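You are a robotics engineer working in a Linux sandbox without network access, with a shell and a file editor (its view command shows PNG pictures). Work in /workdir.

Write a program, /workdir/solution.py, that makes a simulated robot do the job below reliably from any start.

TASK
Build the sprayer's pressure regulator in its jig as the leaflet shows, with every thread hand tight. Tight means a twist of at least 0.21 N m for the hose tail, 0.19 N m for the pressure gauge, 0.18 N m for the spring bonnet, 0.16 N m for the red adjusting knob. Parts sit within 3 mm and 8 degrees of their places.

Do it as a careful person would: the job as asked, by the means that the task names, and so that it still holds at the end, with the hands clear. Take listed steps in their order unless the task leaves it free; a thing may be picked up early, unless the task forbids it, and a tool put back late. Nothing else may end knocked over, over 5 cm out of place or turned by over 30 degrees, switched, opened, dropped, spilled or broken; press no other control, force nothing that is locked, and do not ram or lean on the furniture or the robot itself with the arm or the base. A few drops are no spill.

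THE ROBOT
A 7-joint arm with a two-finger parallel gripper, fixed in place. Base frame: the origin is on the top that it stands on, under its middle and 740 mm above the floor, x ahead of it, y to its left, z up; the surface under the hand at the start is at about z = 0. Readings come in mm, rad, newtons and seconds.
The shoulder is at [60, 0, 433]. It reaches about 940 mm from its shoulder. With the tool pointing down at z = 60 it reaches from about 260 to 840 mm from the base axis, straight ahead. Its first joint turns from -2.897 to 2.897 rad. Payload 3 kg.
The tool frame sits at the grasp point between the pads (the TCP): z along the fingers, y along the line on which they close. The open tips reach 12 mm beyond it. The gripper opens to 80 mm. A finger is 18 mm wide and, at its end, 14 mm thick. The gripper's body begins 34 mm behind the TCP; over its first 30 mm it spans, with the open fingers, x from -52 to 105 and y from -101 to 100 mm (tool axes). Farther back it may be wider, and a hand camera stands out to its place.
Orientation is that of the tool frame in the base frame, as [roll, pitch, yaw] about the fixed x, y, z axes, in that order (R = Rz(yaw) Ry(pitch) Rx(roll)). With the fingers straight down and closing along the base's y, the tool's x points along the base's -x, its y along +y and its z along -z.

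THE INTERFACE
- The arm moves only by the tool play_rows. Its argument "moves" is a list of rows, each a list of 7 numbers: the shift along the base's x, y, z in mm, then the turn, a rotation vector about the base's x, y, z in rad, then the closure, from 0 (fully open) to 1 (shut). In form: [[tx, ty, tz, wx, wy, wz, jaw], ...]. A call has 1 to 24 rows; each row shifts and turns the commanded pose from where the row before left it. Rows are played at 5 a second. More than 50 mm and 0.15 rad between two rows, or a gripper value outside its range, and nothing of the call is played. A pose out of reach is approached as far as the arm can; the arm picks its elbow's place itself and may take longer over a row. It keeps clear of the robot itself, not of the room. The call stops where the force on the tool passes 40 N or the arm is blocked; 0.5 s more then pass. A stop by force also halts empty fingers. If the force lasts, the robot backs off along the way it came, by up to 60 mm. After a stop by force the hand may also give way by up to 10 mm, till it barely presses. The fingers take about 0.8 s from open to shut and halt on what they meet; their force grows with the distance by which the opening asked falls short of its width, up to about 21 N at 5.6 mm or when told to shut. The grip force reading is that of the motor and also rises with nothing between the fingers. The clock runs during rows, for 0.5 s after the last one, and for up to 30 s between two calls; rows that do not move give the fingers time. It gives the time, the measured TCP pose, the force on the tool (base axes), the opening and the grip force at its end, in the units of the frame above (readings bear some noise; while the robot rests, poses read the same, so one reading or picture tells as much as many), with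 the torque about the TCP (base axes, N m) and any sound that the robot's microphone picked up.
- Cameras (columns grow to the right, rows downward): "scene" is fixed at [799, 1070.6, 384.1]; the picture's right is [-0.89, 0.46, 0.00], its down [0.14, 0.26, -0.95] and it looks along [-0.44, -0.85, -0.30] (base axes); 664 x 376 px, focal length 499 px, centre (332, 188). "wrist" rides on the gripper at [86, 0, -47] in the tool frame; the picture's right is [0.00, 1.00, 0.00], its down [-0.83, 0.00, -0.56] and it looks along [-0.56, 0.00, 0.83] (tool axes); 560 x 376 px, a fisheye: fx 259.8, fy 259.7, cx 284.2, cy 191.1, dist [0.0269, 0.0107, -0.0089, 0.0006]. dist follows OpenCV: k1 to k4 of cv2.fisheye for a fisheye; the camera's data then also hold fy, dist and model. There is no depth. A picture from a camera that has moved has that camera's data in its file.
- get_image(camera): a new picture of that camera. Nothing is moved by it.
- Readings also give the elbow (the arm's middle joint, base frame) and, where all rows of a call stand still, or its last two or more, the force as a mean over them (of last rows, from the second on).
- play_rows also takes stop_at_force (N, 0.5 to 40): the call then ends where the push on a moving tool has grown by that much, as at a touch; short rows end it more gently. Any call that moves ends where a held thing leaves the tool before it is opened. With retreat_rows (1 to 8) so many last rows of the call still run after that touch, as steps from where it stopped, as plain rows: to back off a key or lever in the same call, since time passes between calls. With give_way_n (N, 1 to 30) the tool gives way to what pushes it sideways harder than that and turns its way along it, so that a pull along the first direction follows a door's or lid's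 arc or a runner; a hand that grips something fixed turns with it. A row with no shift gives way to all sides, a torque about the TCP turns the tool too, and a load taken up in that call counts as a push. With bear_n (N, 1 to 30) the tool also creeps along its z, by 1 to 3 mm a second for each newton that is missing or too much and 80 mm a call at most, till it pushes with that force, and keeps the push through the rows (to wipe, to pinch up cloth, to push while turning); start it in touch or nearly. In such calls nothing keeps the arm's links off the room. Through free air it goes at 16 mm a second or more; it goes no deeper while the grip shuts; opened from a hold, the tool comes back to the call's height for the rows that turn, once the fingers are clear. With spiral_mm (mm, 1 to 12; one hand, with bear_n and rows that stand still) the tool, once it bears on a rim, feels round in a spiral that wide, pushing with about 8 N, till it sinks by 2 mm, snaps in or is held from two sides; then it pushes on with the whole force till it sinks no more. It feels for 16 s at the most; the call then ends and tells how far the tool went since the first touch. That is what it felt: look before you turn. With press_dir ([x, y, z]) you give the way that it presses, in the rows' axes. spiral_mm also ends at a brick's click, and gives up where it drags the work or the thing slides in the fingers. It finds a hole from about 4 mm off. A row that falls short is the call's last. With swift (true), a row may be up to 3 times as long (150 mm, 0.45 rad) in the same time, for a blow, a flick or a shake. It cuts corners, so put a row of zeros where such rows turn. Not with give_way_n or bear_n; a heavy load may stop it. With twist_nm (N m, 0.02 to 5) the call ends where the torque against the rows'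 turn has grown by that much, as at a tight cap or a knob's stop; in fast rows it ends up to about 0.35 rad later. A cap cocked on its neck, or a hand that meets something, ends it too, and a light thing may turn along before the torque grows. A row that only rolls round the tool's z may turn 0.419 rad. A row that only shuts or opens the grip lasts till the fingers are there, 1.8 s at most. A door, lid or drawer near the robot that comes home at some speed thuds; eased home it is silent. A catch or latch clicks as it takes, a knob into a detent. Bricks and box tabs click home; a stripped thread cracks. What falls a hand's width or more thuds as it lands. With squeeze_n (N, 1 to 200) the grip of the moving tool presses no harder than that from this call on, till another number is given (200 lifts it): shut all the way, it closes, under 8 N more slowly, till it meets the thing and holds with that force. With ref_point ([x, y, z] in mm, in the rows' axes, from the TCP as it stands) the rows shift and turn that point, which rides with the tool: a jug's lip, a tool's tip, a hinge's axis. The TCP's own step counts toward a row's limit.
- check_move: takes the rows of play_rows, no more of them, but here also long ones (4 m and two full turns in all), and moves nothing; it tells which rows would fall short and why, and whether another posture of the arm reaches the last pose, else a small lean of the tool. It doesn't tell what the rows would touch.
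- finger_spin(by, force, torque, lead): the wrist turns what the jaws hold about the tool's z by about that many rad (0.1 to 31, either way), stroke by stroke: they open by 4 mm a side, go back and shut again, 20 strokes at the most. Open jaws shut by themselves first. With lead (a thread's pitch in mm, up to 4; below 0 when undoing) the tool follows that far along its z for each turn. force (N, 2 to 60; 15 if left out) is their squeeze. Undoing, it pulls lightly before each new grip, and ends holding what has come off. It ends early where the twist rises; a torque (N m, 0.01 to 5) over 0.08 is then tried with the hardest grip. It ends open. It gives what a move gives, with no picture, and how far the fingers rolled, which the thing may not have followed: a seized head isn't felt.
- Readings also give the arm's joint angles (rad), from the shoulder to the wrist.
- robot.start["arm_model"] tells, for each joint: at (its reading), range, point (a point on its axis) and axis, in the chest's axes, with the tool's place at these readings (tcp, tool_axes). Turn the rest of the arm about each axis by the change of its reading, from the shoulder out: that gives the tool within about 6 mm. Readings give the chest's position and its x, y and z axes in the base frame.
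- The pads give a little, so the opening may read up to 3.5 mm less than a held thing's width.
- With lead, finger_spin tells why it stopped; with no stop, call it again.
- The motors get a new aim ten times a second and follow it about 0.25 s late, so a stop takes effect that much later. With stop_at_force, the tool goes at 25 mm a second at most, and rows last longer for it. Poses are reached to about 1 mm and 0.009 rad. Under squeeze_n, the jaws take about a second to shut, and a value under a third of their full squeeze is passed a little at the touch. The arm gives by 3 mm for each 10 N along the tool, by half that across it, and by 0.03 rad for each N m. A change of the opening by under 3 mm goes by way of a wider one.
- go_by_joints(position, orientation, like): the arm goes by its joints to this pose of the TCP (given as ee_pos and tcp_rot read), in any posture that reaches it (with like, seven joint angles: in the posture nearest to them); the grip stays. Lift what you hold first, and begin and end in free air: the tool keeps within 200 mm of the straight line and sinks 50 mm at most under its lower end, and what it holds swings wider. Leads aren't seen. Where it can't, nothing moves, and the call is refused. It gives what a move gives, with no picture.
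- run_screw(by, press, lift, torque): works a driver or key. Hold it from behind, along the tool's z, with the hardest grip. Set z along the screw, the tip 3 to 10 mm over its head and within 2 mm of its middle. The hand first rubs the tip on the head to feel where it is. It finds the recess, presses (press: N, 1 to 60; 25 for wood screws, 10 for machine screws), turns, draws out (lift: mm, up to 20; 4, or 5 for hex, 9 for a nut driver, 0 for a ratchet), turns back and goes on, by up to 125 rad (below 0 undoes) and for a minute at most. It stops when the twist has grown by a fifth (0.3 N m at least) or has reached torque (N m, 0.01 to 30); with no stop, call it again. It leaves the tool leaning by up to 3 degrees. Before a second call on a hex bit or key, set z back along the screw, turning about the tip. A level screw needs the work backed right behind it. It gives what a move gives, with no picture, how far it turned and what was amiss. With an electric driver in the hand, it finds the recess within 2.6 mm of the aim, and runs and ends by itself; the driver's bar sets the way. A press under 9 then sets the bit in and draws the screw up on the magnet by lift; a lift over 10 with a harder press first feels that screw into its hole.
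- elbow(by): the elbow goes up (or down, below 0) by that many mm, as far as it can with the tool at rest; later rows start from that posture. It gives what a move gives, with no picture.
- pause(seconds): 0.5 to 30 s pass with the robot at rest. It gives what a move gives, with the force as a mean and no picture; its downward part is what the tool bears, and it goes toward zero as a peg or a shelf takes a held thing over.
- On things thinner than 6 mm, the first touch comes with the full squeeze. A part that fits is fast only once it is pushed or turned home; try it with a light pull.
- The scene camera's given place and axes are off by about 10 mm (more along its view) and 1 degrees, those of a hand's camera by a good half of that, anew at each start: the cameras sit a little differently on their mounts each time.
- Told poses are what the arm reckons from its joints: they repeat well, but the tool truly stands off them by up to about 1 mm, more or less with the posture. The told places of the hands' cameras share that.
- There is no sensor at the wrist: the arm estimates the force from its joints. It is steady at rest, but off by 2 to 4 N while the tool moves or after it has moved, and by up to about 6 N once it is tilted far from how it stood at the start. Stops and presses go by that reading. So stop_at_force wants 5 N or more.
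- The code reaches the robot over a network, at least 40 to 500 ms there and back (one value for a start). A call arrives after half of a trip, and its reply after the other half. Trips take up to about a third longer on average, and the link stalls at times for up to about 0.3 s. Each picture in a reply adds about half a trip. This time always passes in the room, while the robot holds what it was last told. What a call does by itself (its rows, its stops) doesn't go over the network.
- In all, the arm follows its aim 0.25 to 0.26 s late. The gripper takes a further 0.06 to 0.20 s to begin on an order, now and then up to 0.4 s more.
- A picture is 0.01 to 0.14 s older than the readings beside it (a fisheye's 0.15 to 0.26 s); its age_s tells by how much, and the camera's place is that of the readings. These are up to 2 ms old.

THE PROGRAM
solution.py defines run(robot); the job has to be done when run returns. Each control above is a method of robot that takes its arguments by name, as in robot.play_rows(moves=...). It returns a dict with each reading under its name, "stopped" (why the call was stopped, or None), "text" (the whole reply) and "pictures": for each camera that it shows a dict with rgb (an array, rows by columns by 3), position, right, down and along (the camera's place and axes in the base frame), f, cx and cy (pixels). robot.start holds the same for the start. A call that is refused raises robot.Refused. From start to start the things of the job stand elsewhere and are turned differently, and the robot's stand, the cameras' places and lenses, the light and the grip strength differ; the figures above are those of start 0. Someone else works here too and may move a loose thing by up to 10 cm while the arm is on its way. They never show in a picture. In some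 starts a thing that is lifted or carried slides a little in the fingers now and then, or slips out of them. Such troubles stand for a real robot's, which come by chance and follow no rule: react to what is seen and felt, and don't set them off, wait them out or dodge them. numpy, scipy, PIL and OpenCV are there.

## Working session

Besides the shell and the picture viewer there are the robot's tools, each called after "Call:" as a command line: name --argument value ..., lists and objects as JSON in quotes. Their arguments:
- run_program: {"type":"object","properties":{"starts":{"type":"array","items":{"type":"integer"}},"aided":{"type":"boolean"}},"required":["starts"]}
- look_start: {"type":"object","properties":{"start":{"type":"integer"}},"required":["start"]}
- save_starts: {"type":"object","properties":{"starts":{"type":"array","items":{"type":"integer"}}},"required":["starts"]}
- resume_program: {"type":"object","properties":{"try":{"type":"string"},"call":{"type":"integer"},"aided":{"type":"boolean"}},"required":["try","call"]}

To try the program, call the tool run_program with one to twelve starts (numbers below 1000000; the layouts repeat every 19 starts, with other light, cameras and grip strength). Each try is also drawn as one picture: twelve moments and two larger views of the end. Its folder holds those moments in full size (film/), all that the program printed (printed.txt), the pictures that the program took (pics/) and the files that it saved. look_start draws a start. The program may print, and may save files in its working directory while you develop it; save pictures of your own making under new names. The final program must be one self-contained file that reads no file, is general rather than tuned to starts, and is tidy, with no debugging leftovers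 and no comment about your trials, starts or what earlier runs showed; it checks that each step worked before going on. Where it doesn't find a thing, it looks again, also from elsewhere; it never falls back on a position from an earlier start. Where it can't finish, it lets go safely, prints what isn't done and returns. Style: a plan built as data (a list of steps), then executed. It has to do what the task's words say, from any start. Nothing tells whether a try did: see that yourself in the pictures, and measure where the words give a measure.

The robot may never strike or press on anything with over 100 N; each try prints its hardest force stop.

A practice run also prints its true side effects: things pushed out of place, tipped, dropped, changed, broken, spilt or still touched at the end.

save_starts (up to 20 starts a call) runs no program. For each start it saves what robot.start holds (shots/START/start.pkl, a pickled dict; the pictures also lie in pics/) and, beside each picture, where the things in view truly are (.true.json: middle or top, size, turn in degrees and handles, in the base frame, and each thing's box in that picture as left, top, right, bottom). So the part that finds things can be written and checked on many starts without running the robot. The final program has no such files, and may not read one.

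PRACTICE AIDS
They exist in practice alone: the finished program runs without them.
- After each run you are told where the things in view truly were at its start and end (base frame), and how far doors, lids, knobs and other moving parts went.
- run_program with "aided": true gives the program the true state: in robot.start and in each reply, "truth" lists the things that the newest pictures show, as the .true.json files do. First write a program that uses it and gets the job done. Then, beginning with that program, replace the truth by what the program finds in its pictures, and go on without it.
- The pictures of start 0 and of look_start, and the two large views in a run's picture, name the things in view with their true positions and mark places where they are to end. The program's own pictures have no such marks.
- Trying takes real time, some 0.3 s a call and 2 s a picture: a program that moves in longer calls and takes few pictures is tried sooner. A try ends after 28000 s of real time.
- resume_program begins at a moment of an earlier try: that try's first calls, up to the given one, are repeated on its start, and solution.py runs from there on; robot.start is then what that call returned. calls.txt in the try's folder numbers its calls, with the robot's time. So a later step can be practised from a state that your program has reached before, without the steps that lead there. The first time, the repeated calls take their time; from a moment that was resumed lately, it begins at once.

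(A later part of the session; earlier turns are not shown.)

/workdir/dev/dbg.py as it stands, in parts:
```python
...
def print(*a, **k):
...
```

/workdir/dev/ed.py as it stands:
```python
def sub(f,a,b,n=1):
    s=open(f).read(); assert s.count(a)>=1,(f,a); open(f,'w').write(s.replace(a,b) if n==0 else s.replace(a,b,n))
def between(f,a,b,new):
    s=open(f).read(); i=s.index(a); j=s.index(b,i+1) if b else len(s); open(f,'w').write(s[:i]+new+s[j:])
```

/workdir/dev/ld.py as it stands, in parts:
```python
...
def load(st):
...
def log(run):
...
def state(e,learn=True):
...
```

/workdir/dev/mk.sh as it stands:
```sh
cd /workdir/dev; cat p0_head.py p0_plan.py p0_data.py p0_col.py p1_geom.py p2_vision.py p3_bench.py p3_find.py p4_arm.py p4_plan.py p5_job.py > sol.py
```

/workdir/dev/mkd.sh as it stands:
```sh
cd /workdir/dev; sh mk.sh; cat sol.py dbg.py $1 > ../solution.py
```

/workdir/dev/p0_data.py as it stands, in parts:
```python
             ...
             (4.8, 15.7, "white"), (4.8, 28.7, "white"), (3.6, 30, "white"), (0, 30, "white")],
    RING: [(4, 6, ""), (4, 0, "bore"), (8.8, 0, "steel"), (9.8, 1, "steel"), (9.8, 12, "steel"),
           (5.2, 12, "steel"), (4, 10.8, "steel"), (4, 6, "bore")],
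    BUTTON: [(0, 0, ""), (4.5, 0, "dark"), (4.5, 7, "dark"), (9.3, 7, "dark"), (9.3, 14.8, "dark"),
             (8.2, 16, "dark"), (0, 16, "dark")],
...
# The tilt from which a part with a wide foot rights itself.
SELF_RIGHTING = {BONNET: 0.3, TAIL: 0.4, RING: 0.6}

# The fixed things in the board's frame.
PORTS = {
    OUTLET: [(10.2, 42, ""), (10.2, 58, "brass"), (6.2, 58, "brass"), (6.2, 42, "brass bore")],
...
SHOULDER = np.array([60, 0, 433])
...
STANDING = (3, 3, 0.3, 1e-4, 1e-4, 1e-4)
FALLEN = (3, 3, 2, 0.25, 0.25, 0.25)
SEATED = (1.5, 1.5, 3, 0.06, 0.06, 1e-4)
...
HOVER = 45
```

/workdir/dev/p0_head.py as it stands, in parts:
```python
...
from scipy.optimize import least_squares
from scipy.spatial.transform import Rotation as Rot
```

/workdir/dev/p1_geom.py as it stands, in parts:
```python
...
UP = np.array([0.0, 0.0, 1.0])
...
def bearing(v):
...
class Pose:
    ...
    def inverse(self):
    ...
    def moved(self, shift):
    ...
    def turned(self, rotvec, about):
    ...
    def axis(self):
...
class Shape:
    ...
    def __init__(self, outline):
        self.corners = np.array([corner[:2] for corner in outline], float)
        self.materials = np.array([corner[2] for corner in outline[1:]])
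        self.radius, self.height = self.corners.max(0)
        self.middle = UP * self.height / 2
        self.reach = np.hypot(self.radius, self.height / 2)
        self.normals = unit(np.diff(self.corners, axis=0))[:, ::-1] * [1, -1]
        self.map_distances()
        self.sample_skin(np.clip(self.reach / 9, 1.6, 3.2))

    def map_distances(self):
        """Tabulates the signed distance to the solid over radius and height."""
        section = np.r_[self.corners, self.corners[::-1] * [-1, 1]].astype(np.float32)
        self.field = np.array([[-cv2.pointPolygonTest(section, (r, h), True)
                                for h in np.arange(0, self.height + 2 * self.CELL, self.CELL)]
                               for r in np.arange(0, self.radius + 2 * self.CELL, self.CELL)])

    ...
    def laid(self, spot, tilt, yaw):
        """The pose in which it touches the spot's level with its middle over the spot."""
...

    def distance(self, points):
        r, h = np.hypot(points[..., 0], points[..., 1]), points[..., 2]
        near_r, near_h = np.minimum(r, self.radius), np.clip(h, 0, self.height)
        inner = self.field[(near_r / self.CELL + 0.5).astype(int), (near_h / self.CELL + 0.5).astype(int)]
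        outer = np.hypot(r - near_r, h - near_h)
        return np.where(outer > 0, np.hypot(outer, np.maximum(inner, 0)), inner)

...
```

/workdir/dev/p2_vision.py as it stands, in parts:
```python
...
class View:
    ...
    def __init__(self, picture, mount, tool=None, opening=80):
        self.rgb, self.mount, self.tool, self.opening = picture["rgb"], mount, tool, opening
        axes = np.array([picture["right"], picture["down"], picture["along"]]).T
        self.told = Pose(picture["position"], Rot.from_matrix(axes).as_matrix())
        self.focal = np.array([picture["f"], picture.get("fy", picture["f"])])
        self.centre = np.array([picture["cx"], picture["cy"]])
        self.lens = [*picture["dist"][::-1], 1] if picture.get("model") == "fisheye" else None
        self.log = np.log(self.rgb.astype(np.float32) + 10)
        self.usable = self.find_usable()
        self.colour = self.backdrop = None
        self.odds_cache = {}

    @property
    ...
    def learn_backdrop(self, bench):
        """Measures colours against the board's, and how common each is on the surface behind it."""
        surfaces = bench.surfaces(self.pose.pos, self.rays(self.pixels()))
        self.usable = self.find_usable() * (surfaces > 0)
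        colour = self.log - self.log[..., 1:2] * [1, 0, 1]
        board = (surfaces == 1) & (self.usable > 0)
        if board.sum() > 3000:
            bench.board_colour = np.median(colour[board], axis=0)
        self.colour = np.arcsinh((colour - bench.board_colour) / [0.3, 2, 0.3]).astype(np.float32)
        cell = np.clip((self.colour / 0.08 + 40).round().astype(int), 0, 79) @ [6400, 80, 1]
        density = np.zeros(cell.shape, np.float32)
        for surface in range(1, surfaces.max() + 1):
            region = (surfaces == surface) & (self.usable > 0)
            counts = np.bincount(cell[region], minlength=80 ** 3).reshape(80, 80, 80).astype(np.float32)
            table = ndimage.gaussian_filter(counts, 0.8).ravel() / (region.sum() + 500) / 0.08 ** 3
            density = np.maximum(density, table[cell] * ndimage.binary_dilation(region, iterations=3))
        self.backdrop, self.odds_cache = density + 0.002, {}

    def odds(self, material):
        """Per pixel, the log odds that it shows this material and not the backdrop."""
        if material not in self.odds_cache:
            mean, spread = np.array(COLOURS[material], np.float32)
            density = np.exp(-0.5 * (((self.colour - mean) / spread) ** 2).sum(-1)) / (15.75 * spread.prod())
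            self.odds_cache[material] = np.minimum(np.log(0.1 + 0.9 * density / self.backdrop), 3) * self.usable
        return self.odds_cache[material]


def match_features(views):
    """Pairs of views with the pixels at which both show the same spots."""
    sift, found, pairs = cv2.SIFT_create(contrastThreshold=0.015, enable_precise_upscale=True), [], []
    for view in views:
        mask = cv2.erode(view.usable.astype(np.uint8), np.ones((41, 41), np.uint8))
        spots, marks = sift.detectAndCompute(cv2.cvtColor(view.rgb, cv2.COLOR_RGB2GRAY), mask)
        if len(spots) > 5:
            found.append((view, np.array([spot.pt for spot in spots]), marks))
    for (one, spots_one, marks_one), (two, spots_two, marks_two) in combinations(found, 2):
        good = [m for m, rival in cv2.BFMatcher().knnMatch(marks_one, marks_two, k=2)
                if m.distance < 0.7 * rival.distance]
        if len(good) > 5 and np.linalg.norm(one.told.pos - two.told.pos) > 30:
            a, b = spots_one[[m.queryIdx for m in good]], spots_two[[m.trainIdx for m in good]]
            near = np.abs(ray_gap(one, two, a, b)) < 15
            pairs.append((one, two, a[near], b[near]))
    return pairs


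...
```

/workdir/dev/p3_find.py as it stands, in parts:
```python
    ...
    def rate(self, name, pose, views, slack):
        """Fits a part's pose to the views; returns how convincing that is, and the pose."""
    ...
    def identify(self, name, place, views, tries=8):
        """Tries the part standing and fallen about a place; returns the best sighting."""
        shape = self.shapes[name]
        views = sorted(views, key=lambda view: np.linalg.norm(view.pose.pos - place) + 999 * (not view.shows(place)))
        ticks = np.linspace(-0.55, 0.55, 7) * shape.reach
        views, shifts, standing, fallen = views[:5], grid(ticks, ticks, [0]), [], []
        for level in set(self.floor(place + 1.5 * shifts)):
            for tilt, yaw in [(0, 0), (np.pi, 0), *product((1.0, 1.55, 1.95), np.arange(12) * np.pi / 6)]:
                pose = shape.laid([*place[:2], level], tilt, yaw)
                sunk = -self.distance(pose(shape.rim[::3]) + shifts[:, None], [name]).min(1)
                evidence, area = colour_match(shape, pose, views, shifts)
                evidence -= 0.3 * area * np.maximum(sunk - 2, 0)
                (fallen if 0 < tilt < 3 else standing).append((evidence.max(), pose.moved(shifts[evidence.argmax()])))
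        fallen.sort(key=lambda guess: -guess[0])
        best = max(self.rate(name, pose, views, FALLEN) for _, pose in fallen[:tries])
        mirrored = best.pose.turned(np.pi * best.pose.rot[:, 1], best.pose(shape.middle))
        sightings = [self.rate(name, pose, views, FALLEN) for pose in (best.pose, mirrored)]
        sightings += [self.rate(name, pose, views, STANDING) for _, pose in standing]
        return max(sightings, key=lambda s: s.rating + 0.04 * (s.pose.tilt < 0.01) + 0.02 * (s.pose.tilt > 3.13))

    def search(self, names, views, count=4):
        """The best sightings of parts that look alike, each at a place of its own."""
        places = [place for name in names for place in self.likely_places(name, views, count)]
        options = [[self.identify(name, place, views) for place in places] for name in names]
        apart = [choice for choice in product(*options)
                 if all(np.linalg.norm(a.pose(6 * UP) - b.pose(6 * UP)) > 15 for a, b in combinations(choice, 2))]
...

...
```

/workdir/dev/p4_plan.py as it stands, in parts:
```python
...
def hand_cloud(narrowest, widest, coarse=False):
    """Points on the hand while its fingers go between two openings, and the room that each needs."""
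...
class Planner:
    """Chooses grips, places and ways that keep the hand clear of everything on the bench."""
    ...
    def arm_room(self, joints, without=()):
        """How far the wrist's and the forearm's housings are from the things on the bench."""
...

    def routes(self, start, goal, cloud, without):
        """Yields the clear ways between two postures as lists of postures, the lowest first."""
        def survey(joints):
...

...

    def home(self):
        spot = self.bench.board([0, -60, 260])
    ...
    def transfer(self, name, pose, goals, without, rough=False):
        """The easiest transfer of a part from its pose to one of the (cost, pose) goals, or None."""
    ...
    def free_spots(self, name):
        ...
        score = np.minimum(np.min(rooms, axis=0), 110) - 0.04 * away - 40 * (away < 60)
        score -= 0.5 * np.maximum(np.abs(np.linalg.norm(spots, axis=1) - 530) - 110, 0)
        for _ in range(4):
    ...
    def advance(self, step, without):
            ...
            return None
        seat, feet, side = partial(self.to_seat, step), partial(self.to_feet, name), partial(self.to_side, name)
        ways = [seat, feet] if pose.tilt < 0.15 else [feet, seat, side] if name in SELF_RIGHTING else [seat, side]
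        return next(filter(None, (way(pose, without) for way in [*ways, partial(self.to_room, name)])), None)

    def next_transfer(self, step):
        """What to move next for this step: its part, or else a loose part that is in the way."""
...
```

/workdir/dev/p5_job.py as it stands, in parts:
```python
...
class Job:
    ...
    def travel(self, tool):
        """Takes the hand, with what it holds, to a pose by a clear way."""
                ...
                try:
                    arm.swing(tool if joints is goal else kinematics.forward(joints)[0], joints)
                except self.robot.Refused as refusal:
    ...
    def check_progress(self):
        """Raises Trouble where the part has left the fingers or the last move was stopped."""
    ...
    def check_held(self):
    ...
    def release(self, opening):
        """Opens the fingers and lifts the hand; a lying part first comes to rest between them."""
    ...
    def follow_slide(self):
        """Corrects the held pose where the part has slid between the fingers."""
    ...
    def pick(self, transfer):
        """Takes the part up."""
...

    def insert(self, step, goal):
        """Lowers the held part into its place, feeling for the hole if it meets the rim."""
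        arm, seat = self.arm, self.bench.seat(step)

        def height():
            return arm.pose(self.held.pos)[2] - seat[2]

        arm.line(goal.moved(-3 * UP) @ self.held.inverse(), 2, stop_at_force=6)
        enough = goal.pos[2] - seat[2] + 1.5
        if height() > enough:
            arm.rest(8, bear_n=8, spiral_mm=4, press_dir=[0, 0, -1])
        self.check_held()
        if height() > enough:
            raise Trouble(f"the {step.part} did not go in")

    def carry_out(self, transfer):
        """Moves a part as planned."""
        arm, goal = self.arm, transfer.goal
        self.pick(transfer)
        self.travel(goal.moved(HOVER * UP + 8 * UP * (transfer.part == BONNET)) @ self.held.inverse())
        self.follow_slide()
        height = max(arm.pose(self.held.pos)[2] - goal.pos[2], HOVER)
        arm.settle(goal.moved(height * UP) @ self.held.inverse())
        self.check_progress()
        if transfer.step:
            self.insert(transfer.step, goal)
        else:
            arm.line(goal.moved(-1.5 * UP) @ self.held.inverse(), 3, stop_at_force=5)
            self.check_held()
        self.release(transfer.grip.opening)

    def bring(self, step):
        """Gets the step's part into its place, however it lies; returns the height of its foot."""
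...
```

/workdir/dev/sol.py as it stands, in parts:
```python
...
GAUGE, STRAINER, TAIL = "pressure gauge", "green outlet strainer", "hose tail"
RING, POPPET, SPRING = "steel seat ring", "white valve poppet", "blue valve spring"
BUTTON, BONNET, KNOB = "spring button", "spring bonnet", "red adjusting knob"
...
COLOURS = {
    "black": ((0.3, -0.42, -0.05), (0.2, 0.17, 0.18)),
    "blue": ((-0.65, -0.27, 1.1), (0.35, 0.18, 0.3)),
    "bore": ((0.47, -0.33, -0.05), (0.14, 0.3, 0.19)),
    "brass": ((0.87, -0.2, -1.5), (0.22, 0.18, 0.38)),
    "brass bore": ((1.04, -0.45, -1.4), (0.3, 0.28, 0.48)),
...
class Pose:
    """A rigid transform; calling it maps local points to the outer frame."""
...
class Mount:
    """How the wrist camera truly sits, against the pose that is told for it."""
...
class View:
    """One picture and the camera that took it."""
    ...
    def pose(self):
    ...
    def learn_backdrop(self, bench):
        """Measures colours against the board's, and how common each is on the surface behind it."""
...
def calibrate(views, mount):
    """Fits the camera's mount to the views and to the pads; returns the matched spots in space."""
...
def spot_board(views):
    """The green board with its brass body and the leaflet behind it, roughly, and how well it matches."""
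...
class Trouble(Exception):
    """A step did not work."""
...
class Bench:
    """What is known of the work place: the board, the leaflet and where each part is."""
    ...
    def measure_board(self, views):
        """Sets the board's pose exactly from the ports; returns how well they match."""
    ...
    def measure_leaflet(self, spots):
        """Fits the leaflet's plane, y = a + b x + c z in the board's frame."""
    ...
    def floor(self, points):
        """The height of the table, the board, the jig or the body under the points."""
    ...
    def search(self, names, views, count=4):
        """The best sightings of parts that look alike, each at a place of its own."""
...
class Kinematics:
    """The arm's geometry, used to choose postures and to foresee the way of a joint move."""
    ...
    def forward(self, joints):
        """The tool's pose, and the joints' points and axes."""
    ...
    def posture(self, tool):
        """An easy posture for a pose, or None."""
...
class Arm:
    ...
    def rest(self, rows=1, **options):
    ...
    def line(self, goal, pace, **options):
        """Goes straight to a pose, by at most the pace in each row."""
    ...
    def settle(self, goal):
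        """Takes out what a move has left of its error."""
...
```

```bash
cd /workdir/dev; python - <<'E'
from ed import *
between('p0_data.py','    RING: [(4, 6','    BUTTON: [(0, 0','''    RING: [(4, 11, ""), (4, 1, "bore"), (5.2, 0, "steel"), (9.1, 0, "steel"), (9.8, 0.7, "steel"),
           (9.8, 11.3, "steel"), (9.1, 12, "steel"), (5.2, 12, "steel"), (4, 11, "steel")],
''')
sub('p0_data.py','''RING: 0.6}
''','''RING: 0.6}
# The parts that are the same either way up.
REVERSIBLE = (RING, SPRING)
''')
sub('p0_data.py','''FALLEN = ''','''RESTING = (3, 3, 0.3, 1e-4, 1e-4, 0.25)
FALLEN = ''')
sub('p0_head.py','''from scipy.spatial.transform''','''from scipy.sparse.csgraph import dijkstra
from scipy.spatial import ConvexHull
from scipy.spatial.transform''')
sub('p1_geom.py','''        self.map_distances()
''','''        self.section = np.r_[self.corners, self.corners[::-1] * [-1, 1]].astype(np.float32)
        self.lying_tilts = [np.arccos(-up) for out, up, _ in ConvexHull(self.section).equations if out > 0.1]
        self.map_distances()
''')
sub('p1_geom.py','''        section = np.r_[self.corners, self.corners[::-1] * [-1, 1]].astype(np.float32)
        self.field = np.array([[-cv2.pointPolygonTest(section,''','''        self.field = np.array([[-cv2.pointPolygonTest(self.section,''')
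sub('p1_geom.py','''    def distance(self, points):
        r, h''','''    def reversed(self, pose):
        return pose.turned(np.pi * pose.rot[:, 1], pose(self.middle))

    def distance(self, points):
        r, h''')
between('p3_find.py','        mirrored = best.pose','    def search','''        sightings = [self.rate(name, pose, views, FALLEN) for pose in (best.pose, shape.reversed(best.pose))]
        options = [(0, sighting) for sighting in sightings]
        options += [(0.04, resting) for sighting in sightings for resting in self.settled(name, sighting.pose, views)]
        options += [(0.07 - 0.006 * pose.tilt, self.rate(name, pose, views, STANDING)) for _, pose in standing]
        return max(options, key=lambda option: option[0] + option[1].rating)[1]

    def settled(self, name, pose, views):
        """Yields sightings in the poses near this one in which the part can lie on a level surface."""
        shape = self.shapes[name]
        centre = pose(shape.middle)
        for tilt in shape.lying_tilts:
            if abs(tilt - pose.tilt) < 0.3:
                resting = shape.laid([*centre[:2], self.floor(centre)], tilt, bearing(pose.axis))
                yield self.rate(name, resting, views, RESTING)

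''')
between('p4_plan.py','    def routes','    def home','''    def waypoints(self, start, goal):
        """The two postures, followed by others over which a way between them may lead."""
        ends, home = [start, goal, (start + goal) / 2], self.kinematics.posture(self.home())
        raised = [self.kinematics.raised(joints, height) for height in (35, 70, 120, 190) for joints in ends]
        homes = [np.r_[home[:6], joints[6]] for joints in ends]
        upright = [np.r_[joints[0], home[1:6], joints[6]] for joints in ends]
        return np.array([start, goal, *raised, *homes, *upright, *(np.add(raised[3:6], homes) / 2)])

    def routes(self, start, goal, cloud, without):
        """Yields clear ways between two postures as lists of postures, the roomy and short ones first."""
        def survey(joints):
            points = self.kinematics.forward(joints)[0](cloud)
            return points, min(self.bench.distance(points, without).min(), self.arm_room(joints, without) + 15)

        @lru_cache(maxsize=None)
        def clear(a, b, margin):
            way = map(survey, np.linspace(nodes[a], nodes[b], int(spans[a, b]) + 3)[1:])
            return all(room >= min(margin, *(spare - 1 + 0.1 * np.abs(points - end).max() for end, spare in ends))
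                       for points, room in way)

        nodes, ends = self.waypoints(start, goal), [survey(start), survey(goal)]
        spans = np.abs(nodes - nodes[:, None]) @ [30, 30, 20, 25, 12, 12, 6]
        for margin in (15, 7):
            lengths = spans + 10
            while (onward := dijkstra(lengths.T, indices=1, return_predecessors=True)[1])[0] >= 0:
                legs = [(0, onward[0])]
                while legs[-1][1] != 1:
                    legs.append((legs[-1][1], onward[legs[-1][1]]))
                blocked = next((leg for leg in legs if not clear(*leg, margin)), None)
                if not blocked:
                    yield [nodes[b] for _, b in legs]
                lengths[blocked or legs[0]] = np.inf

''')
sub('p5_job.py','tool if joints is goal else','tool if joints is route[-1] else')
sub('p4_plan.py','0.5 * np.maximum(np.abs(np.linalg.norm(spots, axis=1) - 530) - 110, 0)','0.8 * np.maximum(np.abs(np.linalg.norm(spots - SHOULDER * [1, 1, 0], axis=1) - 490) - 100, 0)')
between('p4_plan.py','        return next(filter(None, (way(pose, without) for way in [*ways','    def next_transfer','''        ways.append(partial(self.to_room, name))
        return next(filter(None, (way(option, without) for way in ways for option in poses)), None)

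''')
sub('p4_plan.py','''        seat, feet, side = partial''','''        poses = [pose, self.bench.shapes[name].reversed(pose)] if name in REVERSIBLE and pose.tilt > 1.3 else [pose]
        seat, feet, side = partial''')
sub('p3_find.py','''        return max(options, key=lambda option: option[0] + option[1].rating)[1]
''','''        best = max(options, key=lambda option: option[0] + option[1].rating)[1]
        return replace(best, pose=shape.reversed(best.pose)) if name in REVERSIBLE and best.pose.axis[2] < 0 else best
''')
between('p5_job.py','    def insert','    def bring','''    def insert(self, step, goal):
        """Lowers the held part into its place, feeling for the hole if it meets the rim."""
        def height():
            return arm.pose(self.held.pos)[2] - goal.pos[2]

        arm = self.arm
        self.follow_slide()
        arm.settle(goal.moved(max(height(), HOVER) * UP) @ self.held.inverse())
        self.check_progress()
        arm.line(goal.moved(-3 * UP) @ self.held.inverse(), 2, stop_at_force=6)
        self.check_held()
        if height() > 1.5:
            arm.rest(8, bear_n=8, spiral_mm=4, press_dir=[0, 0, -1])
            self.check_held()
        if height() > 1.5:
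            raise Trouble(f"the {step.part} did not go in")

    def carry_out(self, transfer):
        """Moves a part as planned."""
        self.pick(transfer)
        tool = transfer.goal @ self.held.inverse()
        self.travel(tool.moved((HOVER + 8 * (transfer.part == BONNET)) * UP))
        if transfer.step:
            self.insert(transfer.step, transfer.goal)
        else:
            self.arm.line(tool.moved(-1.5 * UP), 3, stop_at_force=5)
            self.check_held()
        self.release(transfer.grip.opening)

''')
E
sh mkd.sh; cat > t12.py <<'E'
from ld import *
import re
K=Kinematics(pickle.load(open(glob.glob('../shots/*/start.pkl')[0],'rb')))
if sys.argv[1]=='0':
    L=log('011_start71'); B,v=state(L[-1],0); P=Planner(B,K); t0=time.time()
    print(np.array(next(P.routes(L[-1]['q'],np.array([ 1.81,0.72,-0.65,2.84,0.47,0.05,1.79]),hand_cloud(19,19)[0],[RING]),0)),time.time()-t0)
    L=log('011_start59'); B,v=state(L[111],0); P=Planner(B,K); t0=time.time()
    print(np.array(next(P.routes(L[110]['q'],np.array([2.05,0.61,-0.,2.37,-0.,0.16,-0.3]),hand_cloud(80,80)[0],[]),0)),time.time()-t0)
for run in [['011_start59','011_start71'],['011_start61','010_start32']][int(sys.argv[1])]:
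    L=log(run)
    for l in open('../runs/'+run+('/dbg.txt' if run>'011' else '/printed.txt')):
        m=re.match(r'#\d+ t=\d+ v(\d+) identify (.*?) (-?\d\.\d\d) at \[(.*?)\] tilt (\d+)',l)
        if not m or (m[5]=='0' and m[2]!=RING): continue
        k,n=int(m[1]),m[2]; V=[state(e)[1] for e in L[k-3:k]]; B=state(L[k-1],0)[0]; s=B.identify(n,B.board(np.array(m[4].split(),float)+[1,1,0]),V,24); t=L[k-1]['truth'][n]
        print(n.split()[-1][:3],m[3],'%.2f'%s.rating,'%.0f/%d'%(np.degrees(s.pose.tilt),t['tilt']),(s.pose(B.shapes[n].middle)-t['centre']).round(1),end=' | ')
E
sh par.sh t12.py
```

```text
[[ 1.81  0.45 -0.65  2.84  0.47  0.05  1.79]
 [ 1.81  0.72 -0.65  2.84  0.47  0.05  1.79]] 0.1777801513671875
[[ 1.96  0.2   0.    2.3   0.    0.64  1.09]
 [ 2.05  0.61 -0.    2.37 -0.    0.16 -0.3 ]] 0.08120036125183105
rin 0.68 0.71 0/0 [-0.  -0.2 -0.3] | rin 0.75 0.76 90/90 [-0.2 -0.2 -0.4] | rin 0.73 0.75 90/90 [-0.2  0.  -0.4] | rin 0.74 0.76 0/180 [-0.3  0.1 -0.3] | rin 0.75 0.77 0/180 [-0.3  0.2 -0.1] | rin 0.72 0.72 90/90 [-0.4 -0.4 -0.2] | rin 0.72 0.73 90/90 [-0.4 -0.4 -0.3] | rin 0.76 0.78 0/0 [ 0.   0.  -0.4] | pop 1.00 1.00 45/45 [-0.2 -0.3 -0.2] | pop 1.01 1.01 45/45 [-0.2 -0.3 -0.3] | spr 0.88 0.88 90/90 [-0.5  0.1 -0.5] | spr 0.89 0.87 90/90 [-0.7  0.1 -0.7] | str 0.79 0.78 79/79 [-0.6  0.4 -0.5] | str 0.80 0.78 79/79 [-0.7  0.4 -0.6] | but 0.91 0.91 51/51 [-0.4 -0.5 -0.3] | but 0.92 0.92 51/51 [-0.4 -0.3 -0.7] | str 0.80 0.78 79/79 [-0.7  0.5 -0.5] | rin 0.74 0.76 0/0 [-0.1  0.  -0.2] | pop 0.87 0.83 41/43 [-0.6 -0.2 -1.1] | pop 0.86 0.90 42/43 [-0.6 -0.2 -1. ] | pop 0.96 0.96 46/46 [-0.8 -0.5 -0.4] | spr 0.88 0.84 90/90 [-0.3  0.3 -0.9] | but 0.92 0.92 51/51 [-0.4 -0.4 -0.5] | rin 0.73 0.76 0/0 [0.4 0.9 0.9] | rin 0.65 0.70 90/90 [ 0.6 -0.5  0.7] | rin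 0.67 0.72 90/90 [ 0.4 -0.4  0.7] | rin 0.70 0.69 0/0 [-0.2  0.2  0.3] | rin 0.59 0.62 90/90 [-0.2  0.   0.2] | rin 0.57 0.61 90/90 [-0.2 -0.   0.3] | rin 0.67 0.67 0/180 [-0.7  0.   0.2] | rin 0.69 0.69 0/180 [-0.6  0.1  0.1] | rin 0.62 0.64 90/90 [ 0.4 -0.3  0.3] | rin 0.57 0.62 90/90 [ 0.3 -0.2  0.2] | rin 0.67 0.68 0/0 [0.2 0.3 0.2] | pop 0.73 0.72 111/110 [-0.1 -0.2  0.6] | pop 0.75 0.74 111/110 [-0.  -0.1  0.5] | spr 0.95 0.95 90/90 [ 0.   0.3 -0.1] | spr 0.94 0.94 90/90 [ 0.1  0.3 -0.1] | str 0.83 0.83 79/79 [-0.6  0.5  0.1] | str 0.83 0.83 79/79 [-0.7  0.5  0.1] | but 0.89 0.87 56/52 [-0.7 -0.1  0.3] | but 0.90 0.90 53/52 [-0.6  0.  -0.3] | str 0.84 0.83 79/79 [-0.7  0.4  0.1] | rin 0.71 0.71 0/0 [0.3 0.2 0.3] | pop 0.75 0.73 111/110 [-0.1 -0.   0.5] | pop 0.95 0.95 90/90 [-0.3  0.3  1. ] | spr 0.96 0.95 90/90 [-0.   0.4 -0.2] | but 0.89 0.89 53/52 [-0.4 -0.1 -0.2] | rin 0.78 0.75 90/90 [-0.2  0.5  0.4] | rin 0.23 0.76 0/0 [0.2 0.4 0.5] | rin 0.76 0.78 0/0 [0.1 0.5 0.5] | pop 0.79 0.77 90/90 [-0.2 -0.   1.2] | pop 0.59 0.60 90/90 [-5.7 -0.1  0.4] | pop 0.44 0.57 90/90 [-5.8  0.1  0.4] | pop 0.50 0.62 90/90 [-5.7  0.2  0.4] | pop 0.19 0.58 90/90 [-6.1  0.3  0.4] | pop 0.44 0.54 90/90 [-6.1  0.2  0.5] | pop 0.79 0.79 90/90 [-0.1  0.5  1.2] | pop 0.78 0.75 90/90 [-0.2  0.5  1.2] | pop 0.79 0.76 90/90 [0.1 0.6 1.2] | pop 0.80 0.77 90/90 [-0.2  0.5  1.1] | pop 0.83 0.83 92/90 [-0.1  0.5  0.6] | pop 0.78 0.74 90/90 [-0.2  0.6  1.2] | pop 0.79 0.79 92/90 [-0.1  0.5  0.7] | pop 0.78 0.77 90/90 [-0.3  0.5  1.2] | pop 0.81 0.80 90/90 [-0.2  0.6  1.3] | pop 0.84 0.84 92/90 [0.1 0.7 0.7] | pop 0.83 0.80 90/90 [-0.1  0.7  1.2] | 
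```

Call:
run_program --starts '[57,58,60,62,63,64,65,67,70,73,74,75]' --aided true

```text
start 57: the simulator could not run this start; take another

start 58: the simulator could not run this start; take another

start 60: the simulator could not run this start; take another

start 62: the simulator could not run this start; take another

start 63: the simulator could not run this start; take another

start 64: the simulator could not run this start; take another

start 65: the simulator could not run this start; take another

start 67: the simulator could not run this start; take another

start 70: the program did not end by itself; ended at 47 s after 33 calls; force stops 0; side effects: none; picture: runs/012_start70/film.png
truly, at the start (base frame, mm): steel seat ring middle [352.0, 437.0, 10.0], turned 0.0 degrees; white valve poppet middle [394.0, 446.0, 9.0], turned 1.0 degrees; blue valve spring middle [420.0, 110.0, 15.0], turned 19.0 degrees; spring button middle [457.0, 421.0, 22.0], turned -88.0 degrees; green outlet strainer middle [426.0, 161.0, 26.0], turned 123.0 degrees; hose tail middle [551.0, 411.0, 38.0], turned 178.0 degrees; pressure gauge middle [272.0, 340.0, 34.0], turned -142.0 degrees; spring bonnet middle [735.0, 200.0, 47.0], turned 165.0 degrees; red adjusting knob middle [493.0, 377.0, 33.0], turned 13.0 degrees; regulator body middle [450.0, 281.0, 39.0], turned 0.0 degrees; regulator board middle [450.0, 280.0, 16.0], turned 0.0 degrees; regulator leaflet middle [450.0, 560.0, 133.0], turned 0.0 degrees
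truly, at the end (base frame, mm): steel seat ring middle [352.0, 437.0, 10.0], turned 0.0 degrees; white valve poppet middle [394.0, 446.0, 9.0], turned 1.0 degrees; blue valve spring middle [420.0, 110.0, 15.0], turned 19.0 degrees; spring button middle [457.0, 421.0, 22.0], turned -88.0 degrees; green outlet strainer middle [426.0, 161.0, 26.0], turned 123.0 degrees; hose tail middle [551.0, 411.0, 38.0], turned 178.0 degrees; pressure gauge middle [272.0, 340.0, 34.0], turned -142.0 degrees; spring bonnet middle [735.0, 200.0, 47.0], turned 165.0 degrees; red adjusting knob middle [493.0, 377.0, 33.0], turned 13.0 degrees; regulator body middle [450.0, 281.0, 39.0], turned 0.0 degrees; regulator board middle [450.0, 280.0, 16.0], turned 0.0 degrees; regulator leaflet middle [450.0, 560.0, 133.0], turned 0.0 degrees

start 73: the simulator could not run this start; take another

start 74: the simulator could not run this start; take another

start 75: the simulator could not run this start; take another
```

```bash
cd /workdir/runs; ls -la --time-style=full-iso 012*/ | head -40; tail -5 012_start70/printed.txt 012_start70/dbg.txt; tail -3 012_start70/calls.txt | cut -c1-200; free -m; df -h /workdir /tmp | cat; cat /sys/fs/cgroup/memory.max /sys/fs/cgroup/memory.events /sys/fs/cgroup/memory.peak 2>/dev/null; ps aux --sort=-rss | head -5 | cut -c1-150
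```

```text
012_start57/:
total 6924
drwxr-xr-x  4 agent agent    4096 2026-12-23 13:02:37.968973507 +0000 .
drwxr-xr-x 47 agent agent    4096 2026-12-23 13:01:27.127098119 +0000 ..
drwxr-xr-x  2 agent agent    4096 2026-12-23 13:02:13.344972330 +0000 .link
-rw-r--r--  1 agent agent      60 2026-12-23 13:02:37.973628898 +0000 dbg.txt
-rw-r--r--  1 agent agent 6983933 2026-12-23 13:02:13.380972332 +0000 log.pkl
drwxr-xr-x  2 agent agent    4096 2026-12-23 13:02:13.327994694 +0000 pics
-rw-r--r--  1 agent agent       0 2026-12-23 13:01:27.489556669 +0000 printed.txt
-rw-r--r--  1 agent agent   81531 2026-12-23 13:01:27.141393610 +0000 solution.py

012_start58/:
total 6924
drwxr-xr-x  4 agent agent    4096 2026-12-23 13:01:29.448970232 +0000 .
drwxr-xr-x 47 agent agent    4096 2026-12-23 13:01:27.127098119 +0000 ..
drwxr-xr-x  2 agent agent    4096 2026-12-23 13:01:47.664971102 +0000 .link
-rw-r--r--  1 agent agent     149 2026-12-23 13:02:09.136972129 +0000 dbg.txt
-rw-r--r--  1 agent agent 6983933 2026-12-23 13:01:47.704971104 +0000 log.pkl
drwxr-xr-x  2 agent agent    4096 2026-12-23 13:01:47.657434702 +0000 pics
-rw-r--r--  1 agent agent       0 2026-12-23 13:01:04.960969061 +0000 printed.txt
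-rw-r--r--  1 agent agent   81531 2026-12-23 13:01:04.648969046 +0000 solution.py

012_start60/:
total 6924
drwxr-xr-x  4 agent agent    4096 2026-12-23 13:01:55.700971487 +0000 .
drwxr-xr-x 47 agent agent    4096 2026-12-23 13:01:27.127098119 +0000 ..
drwxr-xr-x  2 agent agent    4096 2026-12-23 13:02:12.480972289 +0000 .link
-rw-r--r--  1 agent agent     150 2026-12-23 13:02:33.596973298 +0000 dbg.txt
-rw-r--r--  1 agent agent 6983933 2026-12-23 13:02:12.520972291 +0000 log.pkl
drwxr-xr-x  2 agent agent    4096 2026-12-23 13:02:12.464146556 +0000 pics
-rw-r--r--  1 agent agent       0 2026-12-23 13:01:26.928970111 +0000 printed.txt
-rw-r--r--  1 agent agent   81531 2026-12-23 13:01:26.600833495 +0000 solution.py

012_start62/:
total 6924
drwxr-xr-x  4 agent agent    4096 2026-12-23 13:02:07.424179576 +0000 .
drwxr-xr-x 47 agent agent    4096 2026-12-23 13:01:27.127098119 +0000 ..
drwxr-xr-x  2 agent agent    4096 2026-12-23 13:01:46.236971034 +0000 .link
-rw-r--r--  1 agent agent      60 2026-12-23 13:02:07.424354147 +0000 dbg.txt
-rw-r--r--  1 agent agent 6983933 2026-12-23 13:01:46.261515572 +0000 log.pkl
31 44.9 s go_by_joints
32 46.0 s play_rows
33 46.3 s get_image
               total        used        free      shared  buff/cache   available
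Mem:            3984         360        3618          13         226        3623
Swap:              0           0           0
Filesystem      Size  Used Avail Use% Mounted on
/dev/vda        252G  3.0G   79G   4% /
/dev/vda        252G  3.0G   79G   4% /
USER       PID %CPU %MEM    VSZ   RSS TTY      STAT START   TIME COMMAND
root         1  0.3  0.3  66636 14360 ?        S<Ll 11:03   0:30 /process_api --firecracker-init --addr 0.0.0.0:2024 --max-ws-buffer-size 32768 --bloc
agent    29863  0.0  0.1   7112  4212 ?        R    13:12   0:00 ps aux --sort=-rss
agent    29865  0.0  0.0   7696  3336 ?        S    13:12   0:00 cut -c1-150tail: option used in invalid context -- 5
```

```bash
cd /workdir/dev; dmesg 2>/dev/null | grep -i -E "oom|killed" | tail -3 | cut -c1-200; rm -rf ../runs/012_*; cat > t13.py <<'E'
from ld import *
import resource,cProfile,pstats
mem=lambda s:print(s,resource.getrusage(0).ru_maxrss//1024,round(time.process_time(),1))
mem('import')
f=open('../runs/011_start61/log.pkl','rb'); L=[pickle.load(f) for _ in range(11)]
def go():
    m=Mount(); V=[View(e['pic'],m,Pose(e['p'],e['R']),e['w']) for e in L]; B=Bench(Pose()); mem('views')
    spots=calibrate(V,m); mem('cal'); B.board=spot_board(V)[1]; mem('spot'); B.measure_board(V[-3:]); B.measure_leaflet(spots); mem('board')
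    for v in V: v.learn_backdrop(B)
    mem('backdrop')
    for alike in ([BONNET], [GAUGE], [KNOB], [TAIL], [SPRING], [STRAINER], [POPPET], [RING, BUTTON]):
        B.parts.update({name: found.pose for name, found in B.search(alike, V).items()})
    mem('search')
cProfile.run('go()','/tmp/p'); pstats.Stats('/tmp/p').sort_stats('cumtime').print_stats(16)
E
python t13.py | cut -c1-130 | grep -v '^$'
```

```text
import 98 0.6
views 152 0.8
cal 210 3.4
spot 210 4.2
board 210 4.6
backdrop 227 6.0
search 430 50.1
Wed Dec 23 13:13:44 2026    /tmp/p
         20794265 function calls (20785381 primitive calls) in 48.816 seconds
   Ordered by: cumulative time
   List reduced from 443 to 16 due to restriction <16>
   ncalls  tottime  percall  cumtime  percall filename:lineno(function)
        1    0.000    0.000   48.816   48.816 {built-in method builtins.exec}
        1    0.005    0.005   48.816   48.816 <string>:1(<module>)
        1    0.000    0.000   48.811   48.811 /workdir/dev/t13.py:6(go)
        8    0.002    0.000   44.021    5.503 /workdir/dev/sol.py:792(search)
       44    0.091    0.002   41.859    0.951 /workdir/dev/sol.py:761(identify)
      602    0.012    0.000   27.543    0.046 /workdir/dev/sol.py:753(rate)
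      611    3.431    0.006   24.807    0.041 /workdir/dev/sol.py:539(fit_edges)
15807/7007    0.007    0.000   16.169    0.002 {built-in method builtins.max}
      396    0.001    0.000   16.165    0.041 /workdir/dev/sol.py:775(<genexpr>)
     2540    2.512    0.001   15.990    0.006 /workdir/dev/sol.py:604(colour_match)
    84873    0.070    0.000    7.450    0.000 /workdir/dev/sol.py:344(sample)
    74903    4.578    0.000    7.416    0.000 /workdir/dev/sol.py:375(project)
    12445    1.631    0.000    6.790    0.001 /workdir/dev/sol.py:292(seen_edges)
    84873    5.982    0.000    5.982    0.000 {built-in method scipy.ndimage._nd_image.geometric_transform}
    17590    0.581    0.000    5.829    0.000 /workdir/dev/sol.py:693(distance)
```

```bash
cd /workdir/dev; python - <<'E'
from ed import *
sub('p2_vision.py','''        self.odds_cache = {}
''','')
sub('p2_vision.py','''        self.backdrop, self.odds_cache = density + 0.002, {}
''','''        self.backdrop = density + 0.002
        self.odds.cache_clear()
''')
between('p2_vision.py','    def odds(','def match_features','''    @lru_cache(maxsize=48)
    def odds(self, material):
        """Per pixel, the log odds that it shows this material and not the backdrop."""
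        mean, spread = np.array(COLOURS[material], np.float32)
        density = np.exp(-0.5 * (((self.colour - mean) / spread) ** 2).sum(-1)) / (15.75 * spread.prod())
        return np.minimum(np.log(0.1 + 0.9 * density / self.backdrop), 3) * self.usable


''')
E
sh mkd.sh; python t13.py | head -7 | tail -1
```

```text
search 311 48.9
```

Call:
run_program --starts '[57,58,62,64,65,70,73,74]' --aided true

```text
start 57: the program ran to its end; ended at 1227 s after 524 calls; force stops 0; side effects: none; picture: runs/013_start57/film.png
truly, at the start (base frame, mm): steel seat ring middle [461.0, 445.0, 20.0], turned -22.0 degrees; white valve poppet middle [379.0, 423.0, 15.0], turned -39.0 degrees; blue valve spring middle [618.0, 390.0, 29.0], turned 143.0 degrees; spring button middle [578.0, 274.0, 22.0], turned 167.0 degrees; green outlet strainer middle [632.0, 562.0, 26.0], turned 161.0 degrees; hose tail middle [502.0, 571.0, 24.0], turned 30.0 degrees; pressure gauge middle [384.0, 193.0, 34.0], turned -126.0 degrees; spring bonnet middle [377.0, 105.0, 47.0], turned 101.0 degrees; red adjusting knob middle [495.0, 168.0, 33.0], turned -32.0 degrees; regulator body middle [482.0, 296.0, 39.0], turned -135.0 degrees
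truly, at the end (base frame, mm): hose tail middle [518.0, 347.0, 72.0], turned -37.0 degrees; pressure gauge middle [429.0, 260.0, 63.0], turned -117.0 degrees; spring bonnet middle [474.0, 304.0, 85.0], turned 142.0 degrees; red adjusting knob middle [474.0, 304.0, 124.0], turned 17.0 degrees; regulator body middle [481.0, 296.0, 39.0], turned -135.0 degrees; regulator board middle [481.0, 297.0, 16.0], turned -135.0 degrees; regulator leaflet middle [683.0, 122.0, 133.0], turned -136.0 degrees
Trying again, as the green outlet strainer slipped out of the fingers.
Trying again, as the spring bonnet slipped out of the fingers.
END fitted 9 real 1450 cpu 98 sim 1227 pics 109

start 58: the program ran to its end; ended at 1280 s after 479 calls; force stops 0; side effects: none; picture: runs/013_start58/film.png
truly, at the start (base frame, mm): steel seat ring middle [30.0, 404.0, 20.0], turned -116.0 degrees; white valve poppet middle [295.0, 233.0, 15.0], turned -113.0 degrees; blue valve spring middle [203.0, 579.0, 29.0], turned -32.0 degrees; spring button middle [214.0, 516.0, 22.0], turned -151.0 degrees; green outlet strainer middle [325.0, 382.0, 26.0], turned -114.0 degrees; hose tail middle [214.0, 108.0, 13.0], turned -122.0 degrees; pressure gauge middle [171.0, 324.0, 34.0], turned -151.0 degrees; spring bonnet middle [259.0, 625.0, 47.0], turned -68.0 degrees; red adjusting knob middle [430.0, 651.0, 33.0], turned -165.0 degrees; regulator body middle [261.0, 446.0, 39.0], turned 45.0 degrees; regulator board middle [262.0, 445.0, 16.0], turned 45.0 degrees; regulator leaflet middle [61.0, 632.0, 133.0], turned 43.0 degrees
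truly, at the end (base frame, mm): hose tail middle [224.0, 395.0, 72.0], turned 15.0 degrees; pressure gauge middle [313.0, 482.0, 63.0], turned -104.0 degrees; spring bonnet middle [268.0, 438.0, 85.0], turned -84.0 degrees; red adjusting knob middle [268.0, 438.0, 124.0], turned -120.0 degrees; regulator body middle [261.0, 446.0, 39.0], turned 45.0 degrees; regulator board middle [262.0, 445.0, 16.0], turned 45.0 degrees; regulator leaflet middle [61.0, 632.0, 133.0], turned 43.0 degrees
END fitted 9 real 1484 cpu 91 sim 1280 pics 99

start 62: the program ran to its end; ended at 1262 s after 469 calls; force stops 0; side effects: none; picture: runs/013_start62/film.png
truly, at the start (base frame, mm): steel seat ring middle [646.0, 152.0, 20.0], turned -4.0 degrees; white valve poppet middle [521.0, 100.0, 29.0], turned 44.0 degrees; blue valve spring middle [421.0, 19.0, 15.0], turned -117.0 degrees; spring button middle [499.0, 296.0, 22.0], turned -173.0 degrees; green outlet strainer middle [267.0, 203.0, 26.0], turned 9.0 degrees; hose tail middle [282.0, 307.0, 38.0], turned 143.0 degrees; pressure gauge middle [763.0, 81.0, 34.0], turned -36.0 degrees; spring bonnet middle [610.0, 313.0, 47.0], turned 156.0 degrees; red adjusting knob middle [535.0, 6.0, 19.0], turned -27.0 degrees; regulator body middle [500.0, 181.0, 39.0], turned 0.0 degrees; regulator board middle [500.0, 180.0, 16.0], turned 0.0 degrees; regulator leaflet middle [479.0, 457.0, 133.0], turned -2.0 degrees
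truly, at the end (base frame, mm): hose tail middle [438.0, 170.0, 72.0], turned 92.0 degrees; pressure gauge middle [562.0, 170.0, 63.0], turned -10.0 degrees; spring bonnet middle [500.0, 170.0, 85.0], turned -172.0 degrees; red adjusting knob middle [500.0, 170.0, 124.0], turned -7.0 degrees; regulator body middle [500.0, 181.0, 39.0], turned 0.0 degrees; regulator board middle [500.0, 180.0, 16.0], turned 0.0 degrees; regulator leaflet middle [479.0, 457.0, 133.0], turned -2.0 degrees
END fitted 9 real 1403 cpu 89 sim 1262 pics 101

start 64: the program ran to its end; ended at 1487 s after 601 calls; force stops 0; side effects: none; picture: runs/013_start64/film.png
truly, at the start (base frame, mm): steel seat ring middle [121.0, 561.0, 20.0], turned -85.0 degrees; white valve poppet middle [216.0, 373.0, 29.0], turned -35.0 degrees; blue valve spring middle [269.0, 590.0, 29.0], turned 134.0 degrees; spring button middle [177.0, 589.0, 22.0], turned 52.0 degrees; green outlet strainer middle [136.0, 294.0, 26.0], turned -149.0 degrees; hose tail middle [73.0, 421.0, 38.0], turned 79.0 degrees; pressure gauge middle [440.0, 629.0, 34.0], turned -21.0 degrees; spring bonnet middle [198.0, 641.0, 47.0], turned -163.0 degrees; red adjusting knob middle [239.0, 477.0, 33.0], turned 138.0 degrees
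truly, at the end (base frame, mm): hose tail middle [154.0, 465.0, 72.0], turned -12.0 degrees; pressure gauge middle [242.0, 553.0, 63.0], turned 160.0 degrees; spring bonnet middle [198.0, 509.0, 85.0], turned 29.0 degrees; red adjusting knob middle [198.0, 509.0, 124.0], turned -151.0 degrees; regulator body middle [190.0, 517.0, 39.0], turned 45.0 degrees; regulator board middle [191.0, 516.0, 16.0], turned 45.0 degrees; regulator leaflet middle [-25.0, 702.0, 133.0], turned 45.0 degrees
Trying again, as the pressure gauge slipped out of the fingers.
Trying again, as the spring bonnet slipped out of the fingers.
Trying again, as the spring bonnet slipped out of the fingers.
END fitted 9 real 1725 cpu 141 sim 1487 pics 124

start 65: the program ran to its end; ended at 1204 s after 472 calls; force stops 0; side effects: none; picture: runs/013_start65/film.png
truly, at the start (base frame, mm): steel seat ring middle [554.0, 124.0, 20.0], turned -153.0 degrees; white valve poppet middle [186.0, 377.0, 29.0], turned -157.0 degrees; blue valve spring middle [481.0, 316.0, 29.0], turned -133.0 degrees; spring button middle [421.0, 56.0, 8.0], turned -112.0 degrees; green outlet strainer middle [469.0, 353.0, 26.0], turned -62.0 degrees; hose tail middle [238.0, 54.0, 24.0], turned -102.0 degrees; pressure gauge middle [316.0, 368.0, 34.0], turned 70.0 degrees; spring bonnet middle [406.0, 359.0, 47.0], turned 103.0 degrees; red adjusting knob middle [685.0, 144.0, 33.0], turned 138.0 degrees; regulator body middle [450.0, 231.0, 39.0], turned 0.0 degrees; regulator leaflet middle [463.0, 514.0, 133.0], turned 1.0 degrees; regulator board middle [450.0, 230.0, 16.0], turned 0.0 degrees
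truly, at the end (base frame, mm): hose tail middle [388.0, 220.0, 72.0], turned -56.0 degrees; pressure gauge middle [512.0, 219.0, 63.0], turned -20.0 degrees; spring bonnet middle [450.0, 220.0, 85.0], turned 99.0 degrees; red adjusting knob middle [450.0, 220.0, 124.0], turned 163.0 degrees; regulator body middle [450.0, 231.0, 39.0], turned 0.0 degrees; regulator board middle [450.0, 230.0, 16.0], turned 0.0 degrees; regulator leaflet middle [463.0, 514.0, 133.0], turned 1.0 degrees
END fitted 9 real 1383 cpu 88 sim 1204 pics 95

start 70: the program ran to its end; ended at 1448 s after 552 calls; force stops 0; side effects: none; picture: runs/013_start70/film.png
truly, at the start (base frame, mm): steel seat ring middle [352.0, 437.0, 10.0], turned 0.0 degrees; white valve poppet middle [394.0, 446.0, 9.0], turned 1.0 degrees; blue valve spring middle [420.0, 110.0, 15.0], turned 19.0 degrees; spring button middle [457.0, 421.0, 22.0], turned -88.0 degrees; green outlet strainer middle [426.0, 161.0, 26.0], turned 123.0 degrees; hose tail middle [551.0, 411.0, 38.0], turned 178.0 degrees; pressure gauge middle [272.0, 340.0, 34.0], turned -142.0 degrees; spring bonnet middle [735.0, 200.0, 47.0], turned 165.0 degrees; red adjusting knob middle [493.0, 377.0, 33.0], turned 13.0 degrees; regulator body middle [450.0, 281.0, 39.0], turned 0.0 degrees; regulator board middle [450.0, 280.0, 16.0], turned 0.0 degrees; regulator leaflet middle [450.0, 560.0, 133.0], turned 0.0 degrees
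truly, at the end (base frame, mm): hose tail middle [388.0, 269.0, 72.0], turned 154.0 degrees; pressure gauge middle [512.0, 270.0, 63.0], turned -107.0 degrees; spring bonnet middle [450.0, 269.0, 85.0], turned -164.0 degrees; red adjusting knob middle [450.0, 269.0, 124.0], turned 0.0 degrees; regulator body middle [450.0, 281.0, 39.0], turned 0.0 degrees; regulator board middle [450.0, 280.0, 16.0], turned 0.0 degrees; regulator leaflet middle [450.0, 560.0, 133.0], turned 0.0 degrees
END fitted 9 real 1664 cpu 110 sim 1447 pics 107

start 73: the program ran to its end; ended at 1235 s after 485 calls; force stops 1, the hardest at 40 N; side effects: none; picture: runs/013_start73/film.png
truly, at the start (base frame, mm): steel seat ring middle [759.0, 374.0, 20.0], turned 146.0 degrees; white valve poppet middle [368.0, 305.0, 29.0], turned -92.0 degrees; blue valve spring middle [552.0, 161.0, 29.0], turned -28.0 degrees; spring button middle [730.0, 413.0, 22.0], turned -142.0 degrees; green outlet strainer middle [612.0, 409.0, 26.0], turned -131.0 degrees; hose tail middle [665.0, 481.0, 38.0], turned 55.0 degrees; pressure gauge middle [184.0, 336.0, 20.0], turned 71.0 degrees; spring bonnet middle [414.0, 373.0, 47.0], turned 101.0 degrees; red adjusting knob middle [464.0, 447.0, 33.0], turned 100.0 degrees; regulator body middle [482.0, 296.0, 39.0], turned -135.0 degrees; regulator board middle [481.0, 297.0, 16.0], turned -135.0 degrees; regulator leaflet middle [695.0, 115.0, 133.0], turned -134.0 degrees
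truly, at the end (base frame, mm): hose tail middle [518.0, 348.0, 72.0], turned 74.0 degrees; pressure gauge middle [430.0, 260.0, 63.0], turned -160.0 degrees; spring bonnet middle [474.0, 304.0, 85.0], turned 135.0 degrees; red adjusting knob middle [474.0, 304.0, 124.0], turned 150.0 degrees; regulator body middle [482.0, 296.0, 39.0], turned -135.0 degrees; regulator board middle [481.0, 297.0, 16.0], turned -135.0 degrees; regulator leaflet middle [695.0, 115.0, 133.0], turned -134.0 degrees
END fitted 9 real 1534 cpu 109 sim 1235 pics 99

start 74: the program ran to its end; ended at 649 s after 288 calls; force stops 0; side effects: none; picture: runs/013_start74/film.png
truly, at the start (base frame, mm): steel seat ring middle [384.0, 292.0, 10.0], turned 32.0 degrees; white valve poppet middle [507.0, 310.0, 29.0], turned -109.0 degrees; blue valve spring middle [528.0, 119.0, 29.0], turned 172.0 degrees; spring button middle [625.0, 525.0, 8.0], turned -127.0 degrees; green outlet strainer middle [746.0, 402.0, 26.0], turned 97.0 degrees; hose tail middle [601.0, 68.0, 38.0], turned 87.0 degrees; pressure gauge middle [461.0, 143.0, 34.0], turned 74.0 degrees; spring bonnet middle [402.0, 201.0, 47.0], turned 5.0 degrees; red adjusting knob middle [293.0, 71.0, 33.0], turned -56.0 degrees; regulator leaflet middle [759.0, 34.0, 133.0], turned -135.0 degrees; regulator body middle [552.0, 225.0, 39.0], turned -135.0 degrees; regulator board middle [552.0, 226.0, 16.0], turned -135.0 degrees
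truly, at the end (base frame, mm): steel seat ring middle [384.0, 292.0, 10.0], turned 32.0 degrees; white valve poppet middle [507.0, 310.0, 29.0], turned -109.0 degrees; blue valve spring middle [528.0, 119.0, 29.0], turned 172.0 degrees; spring button middle [625.0, 525.0, 8.0], turned -127.0 degrees; hose tail middle [588.0, 277.0, 72.0], turned 161.0 degrees; pressure gauge middle [501.0, 189.0, 63.0], turned 102.0 degrees; spring bonnet middle [402.0, 201.0, 47.0], turned 5.0 degrees; red adjusting knob middle [293.0, 71.0, 33.0], turned -56.0 degrees; regulator body middle [552.0, 225.0, 39.0], turned -135.0 degrees; regulator board middle [552.0, 226.0, 16.0], turned -135.0 degrees; regulator leaflet middle [759.0, 34.0, 133.0], turned -135.0 degrees
Stopped, as the steel seat ring is nowhere to be seen. Not fitted: steel seat ring, white valve poppet, blue valve spring, spring button, spring bonnet, red adjusting knob.
END fitted 3 real 783 cpu 103 sim 648 pics 78
```

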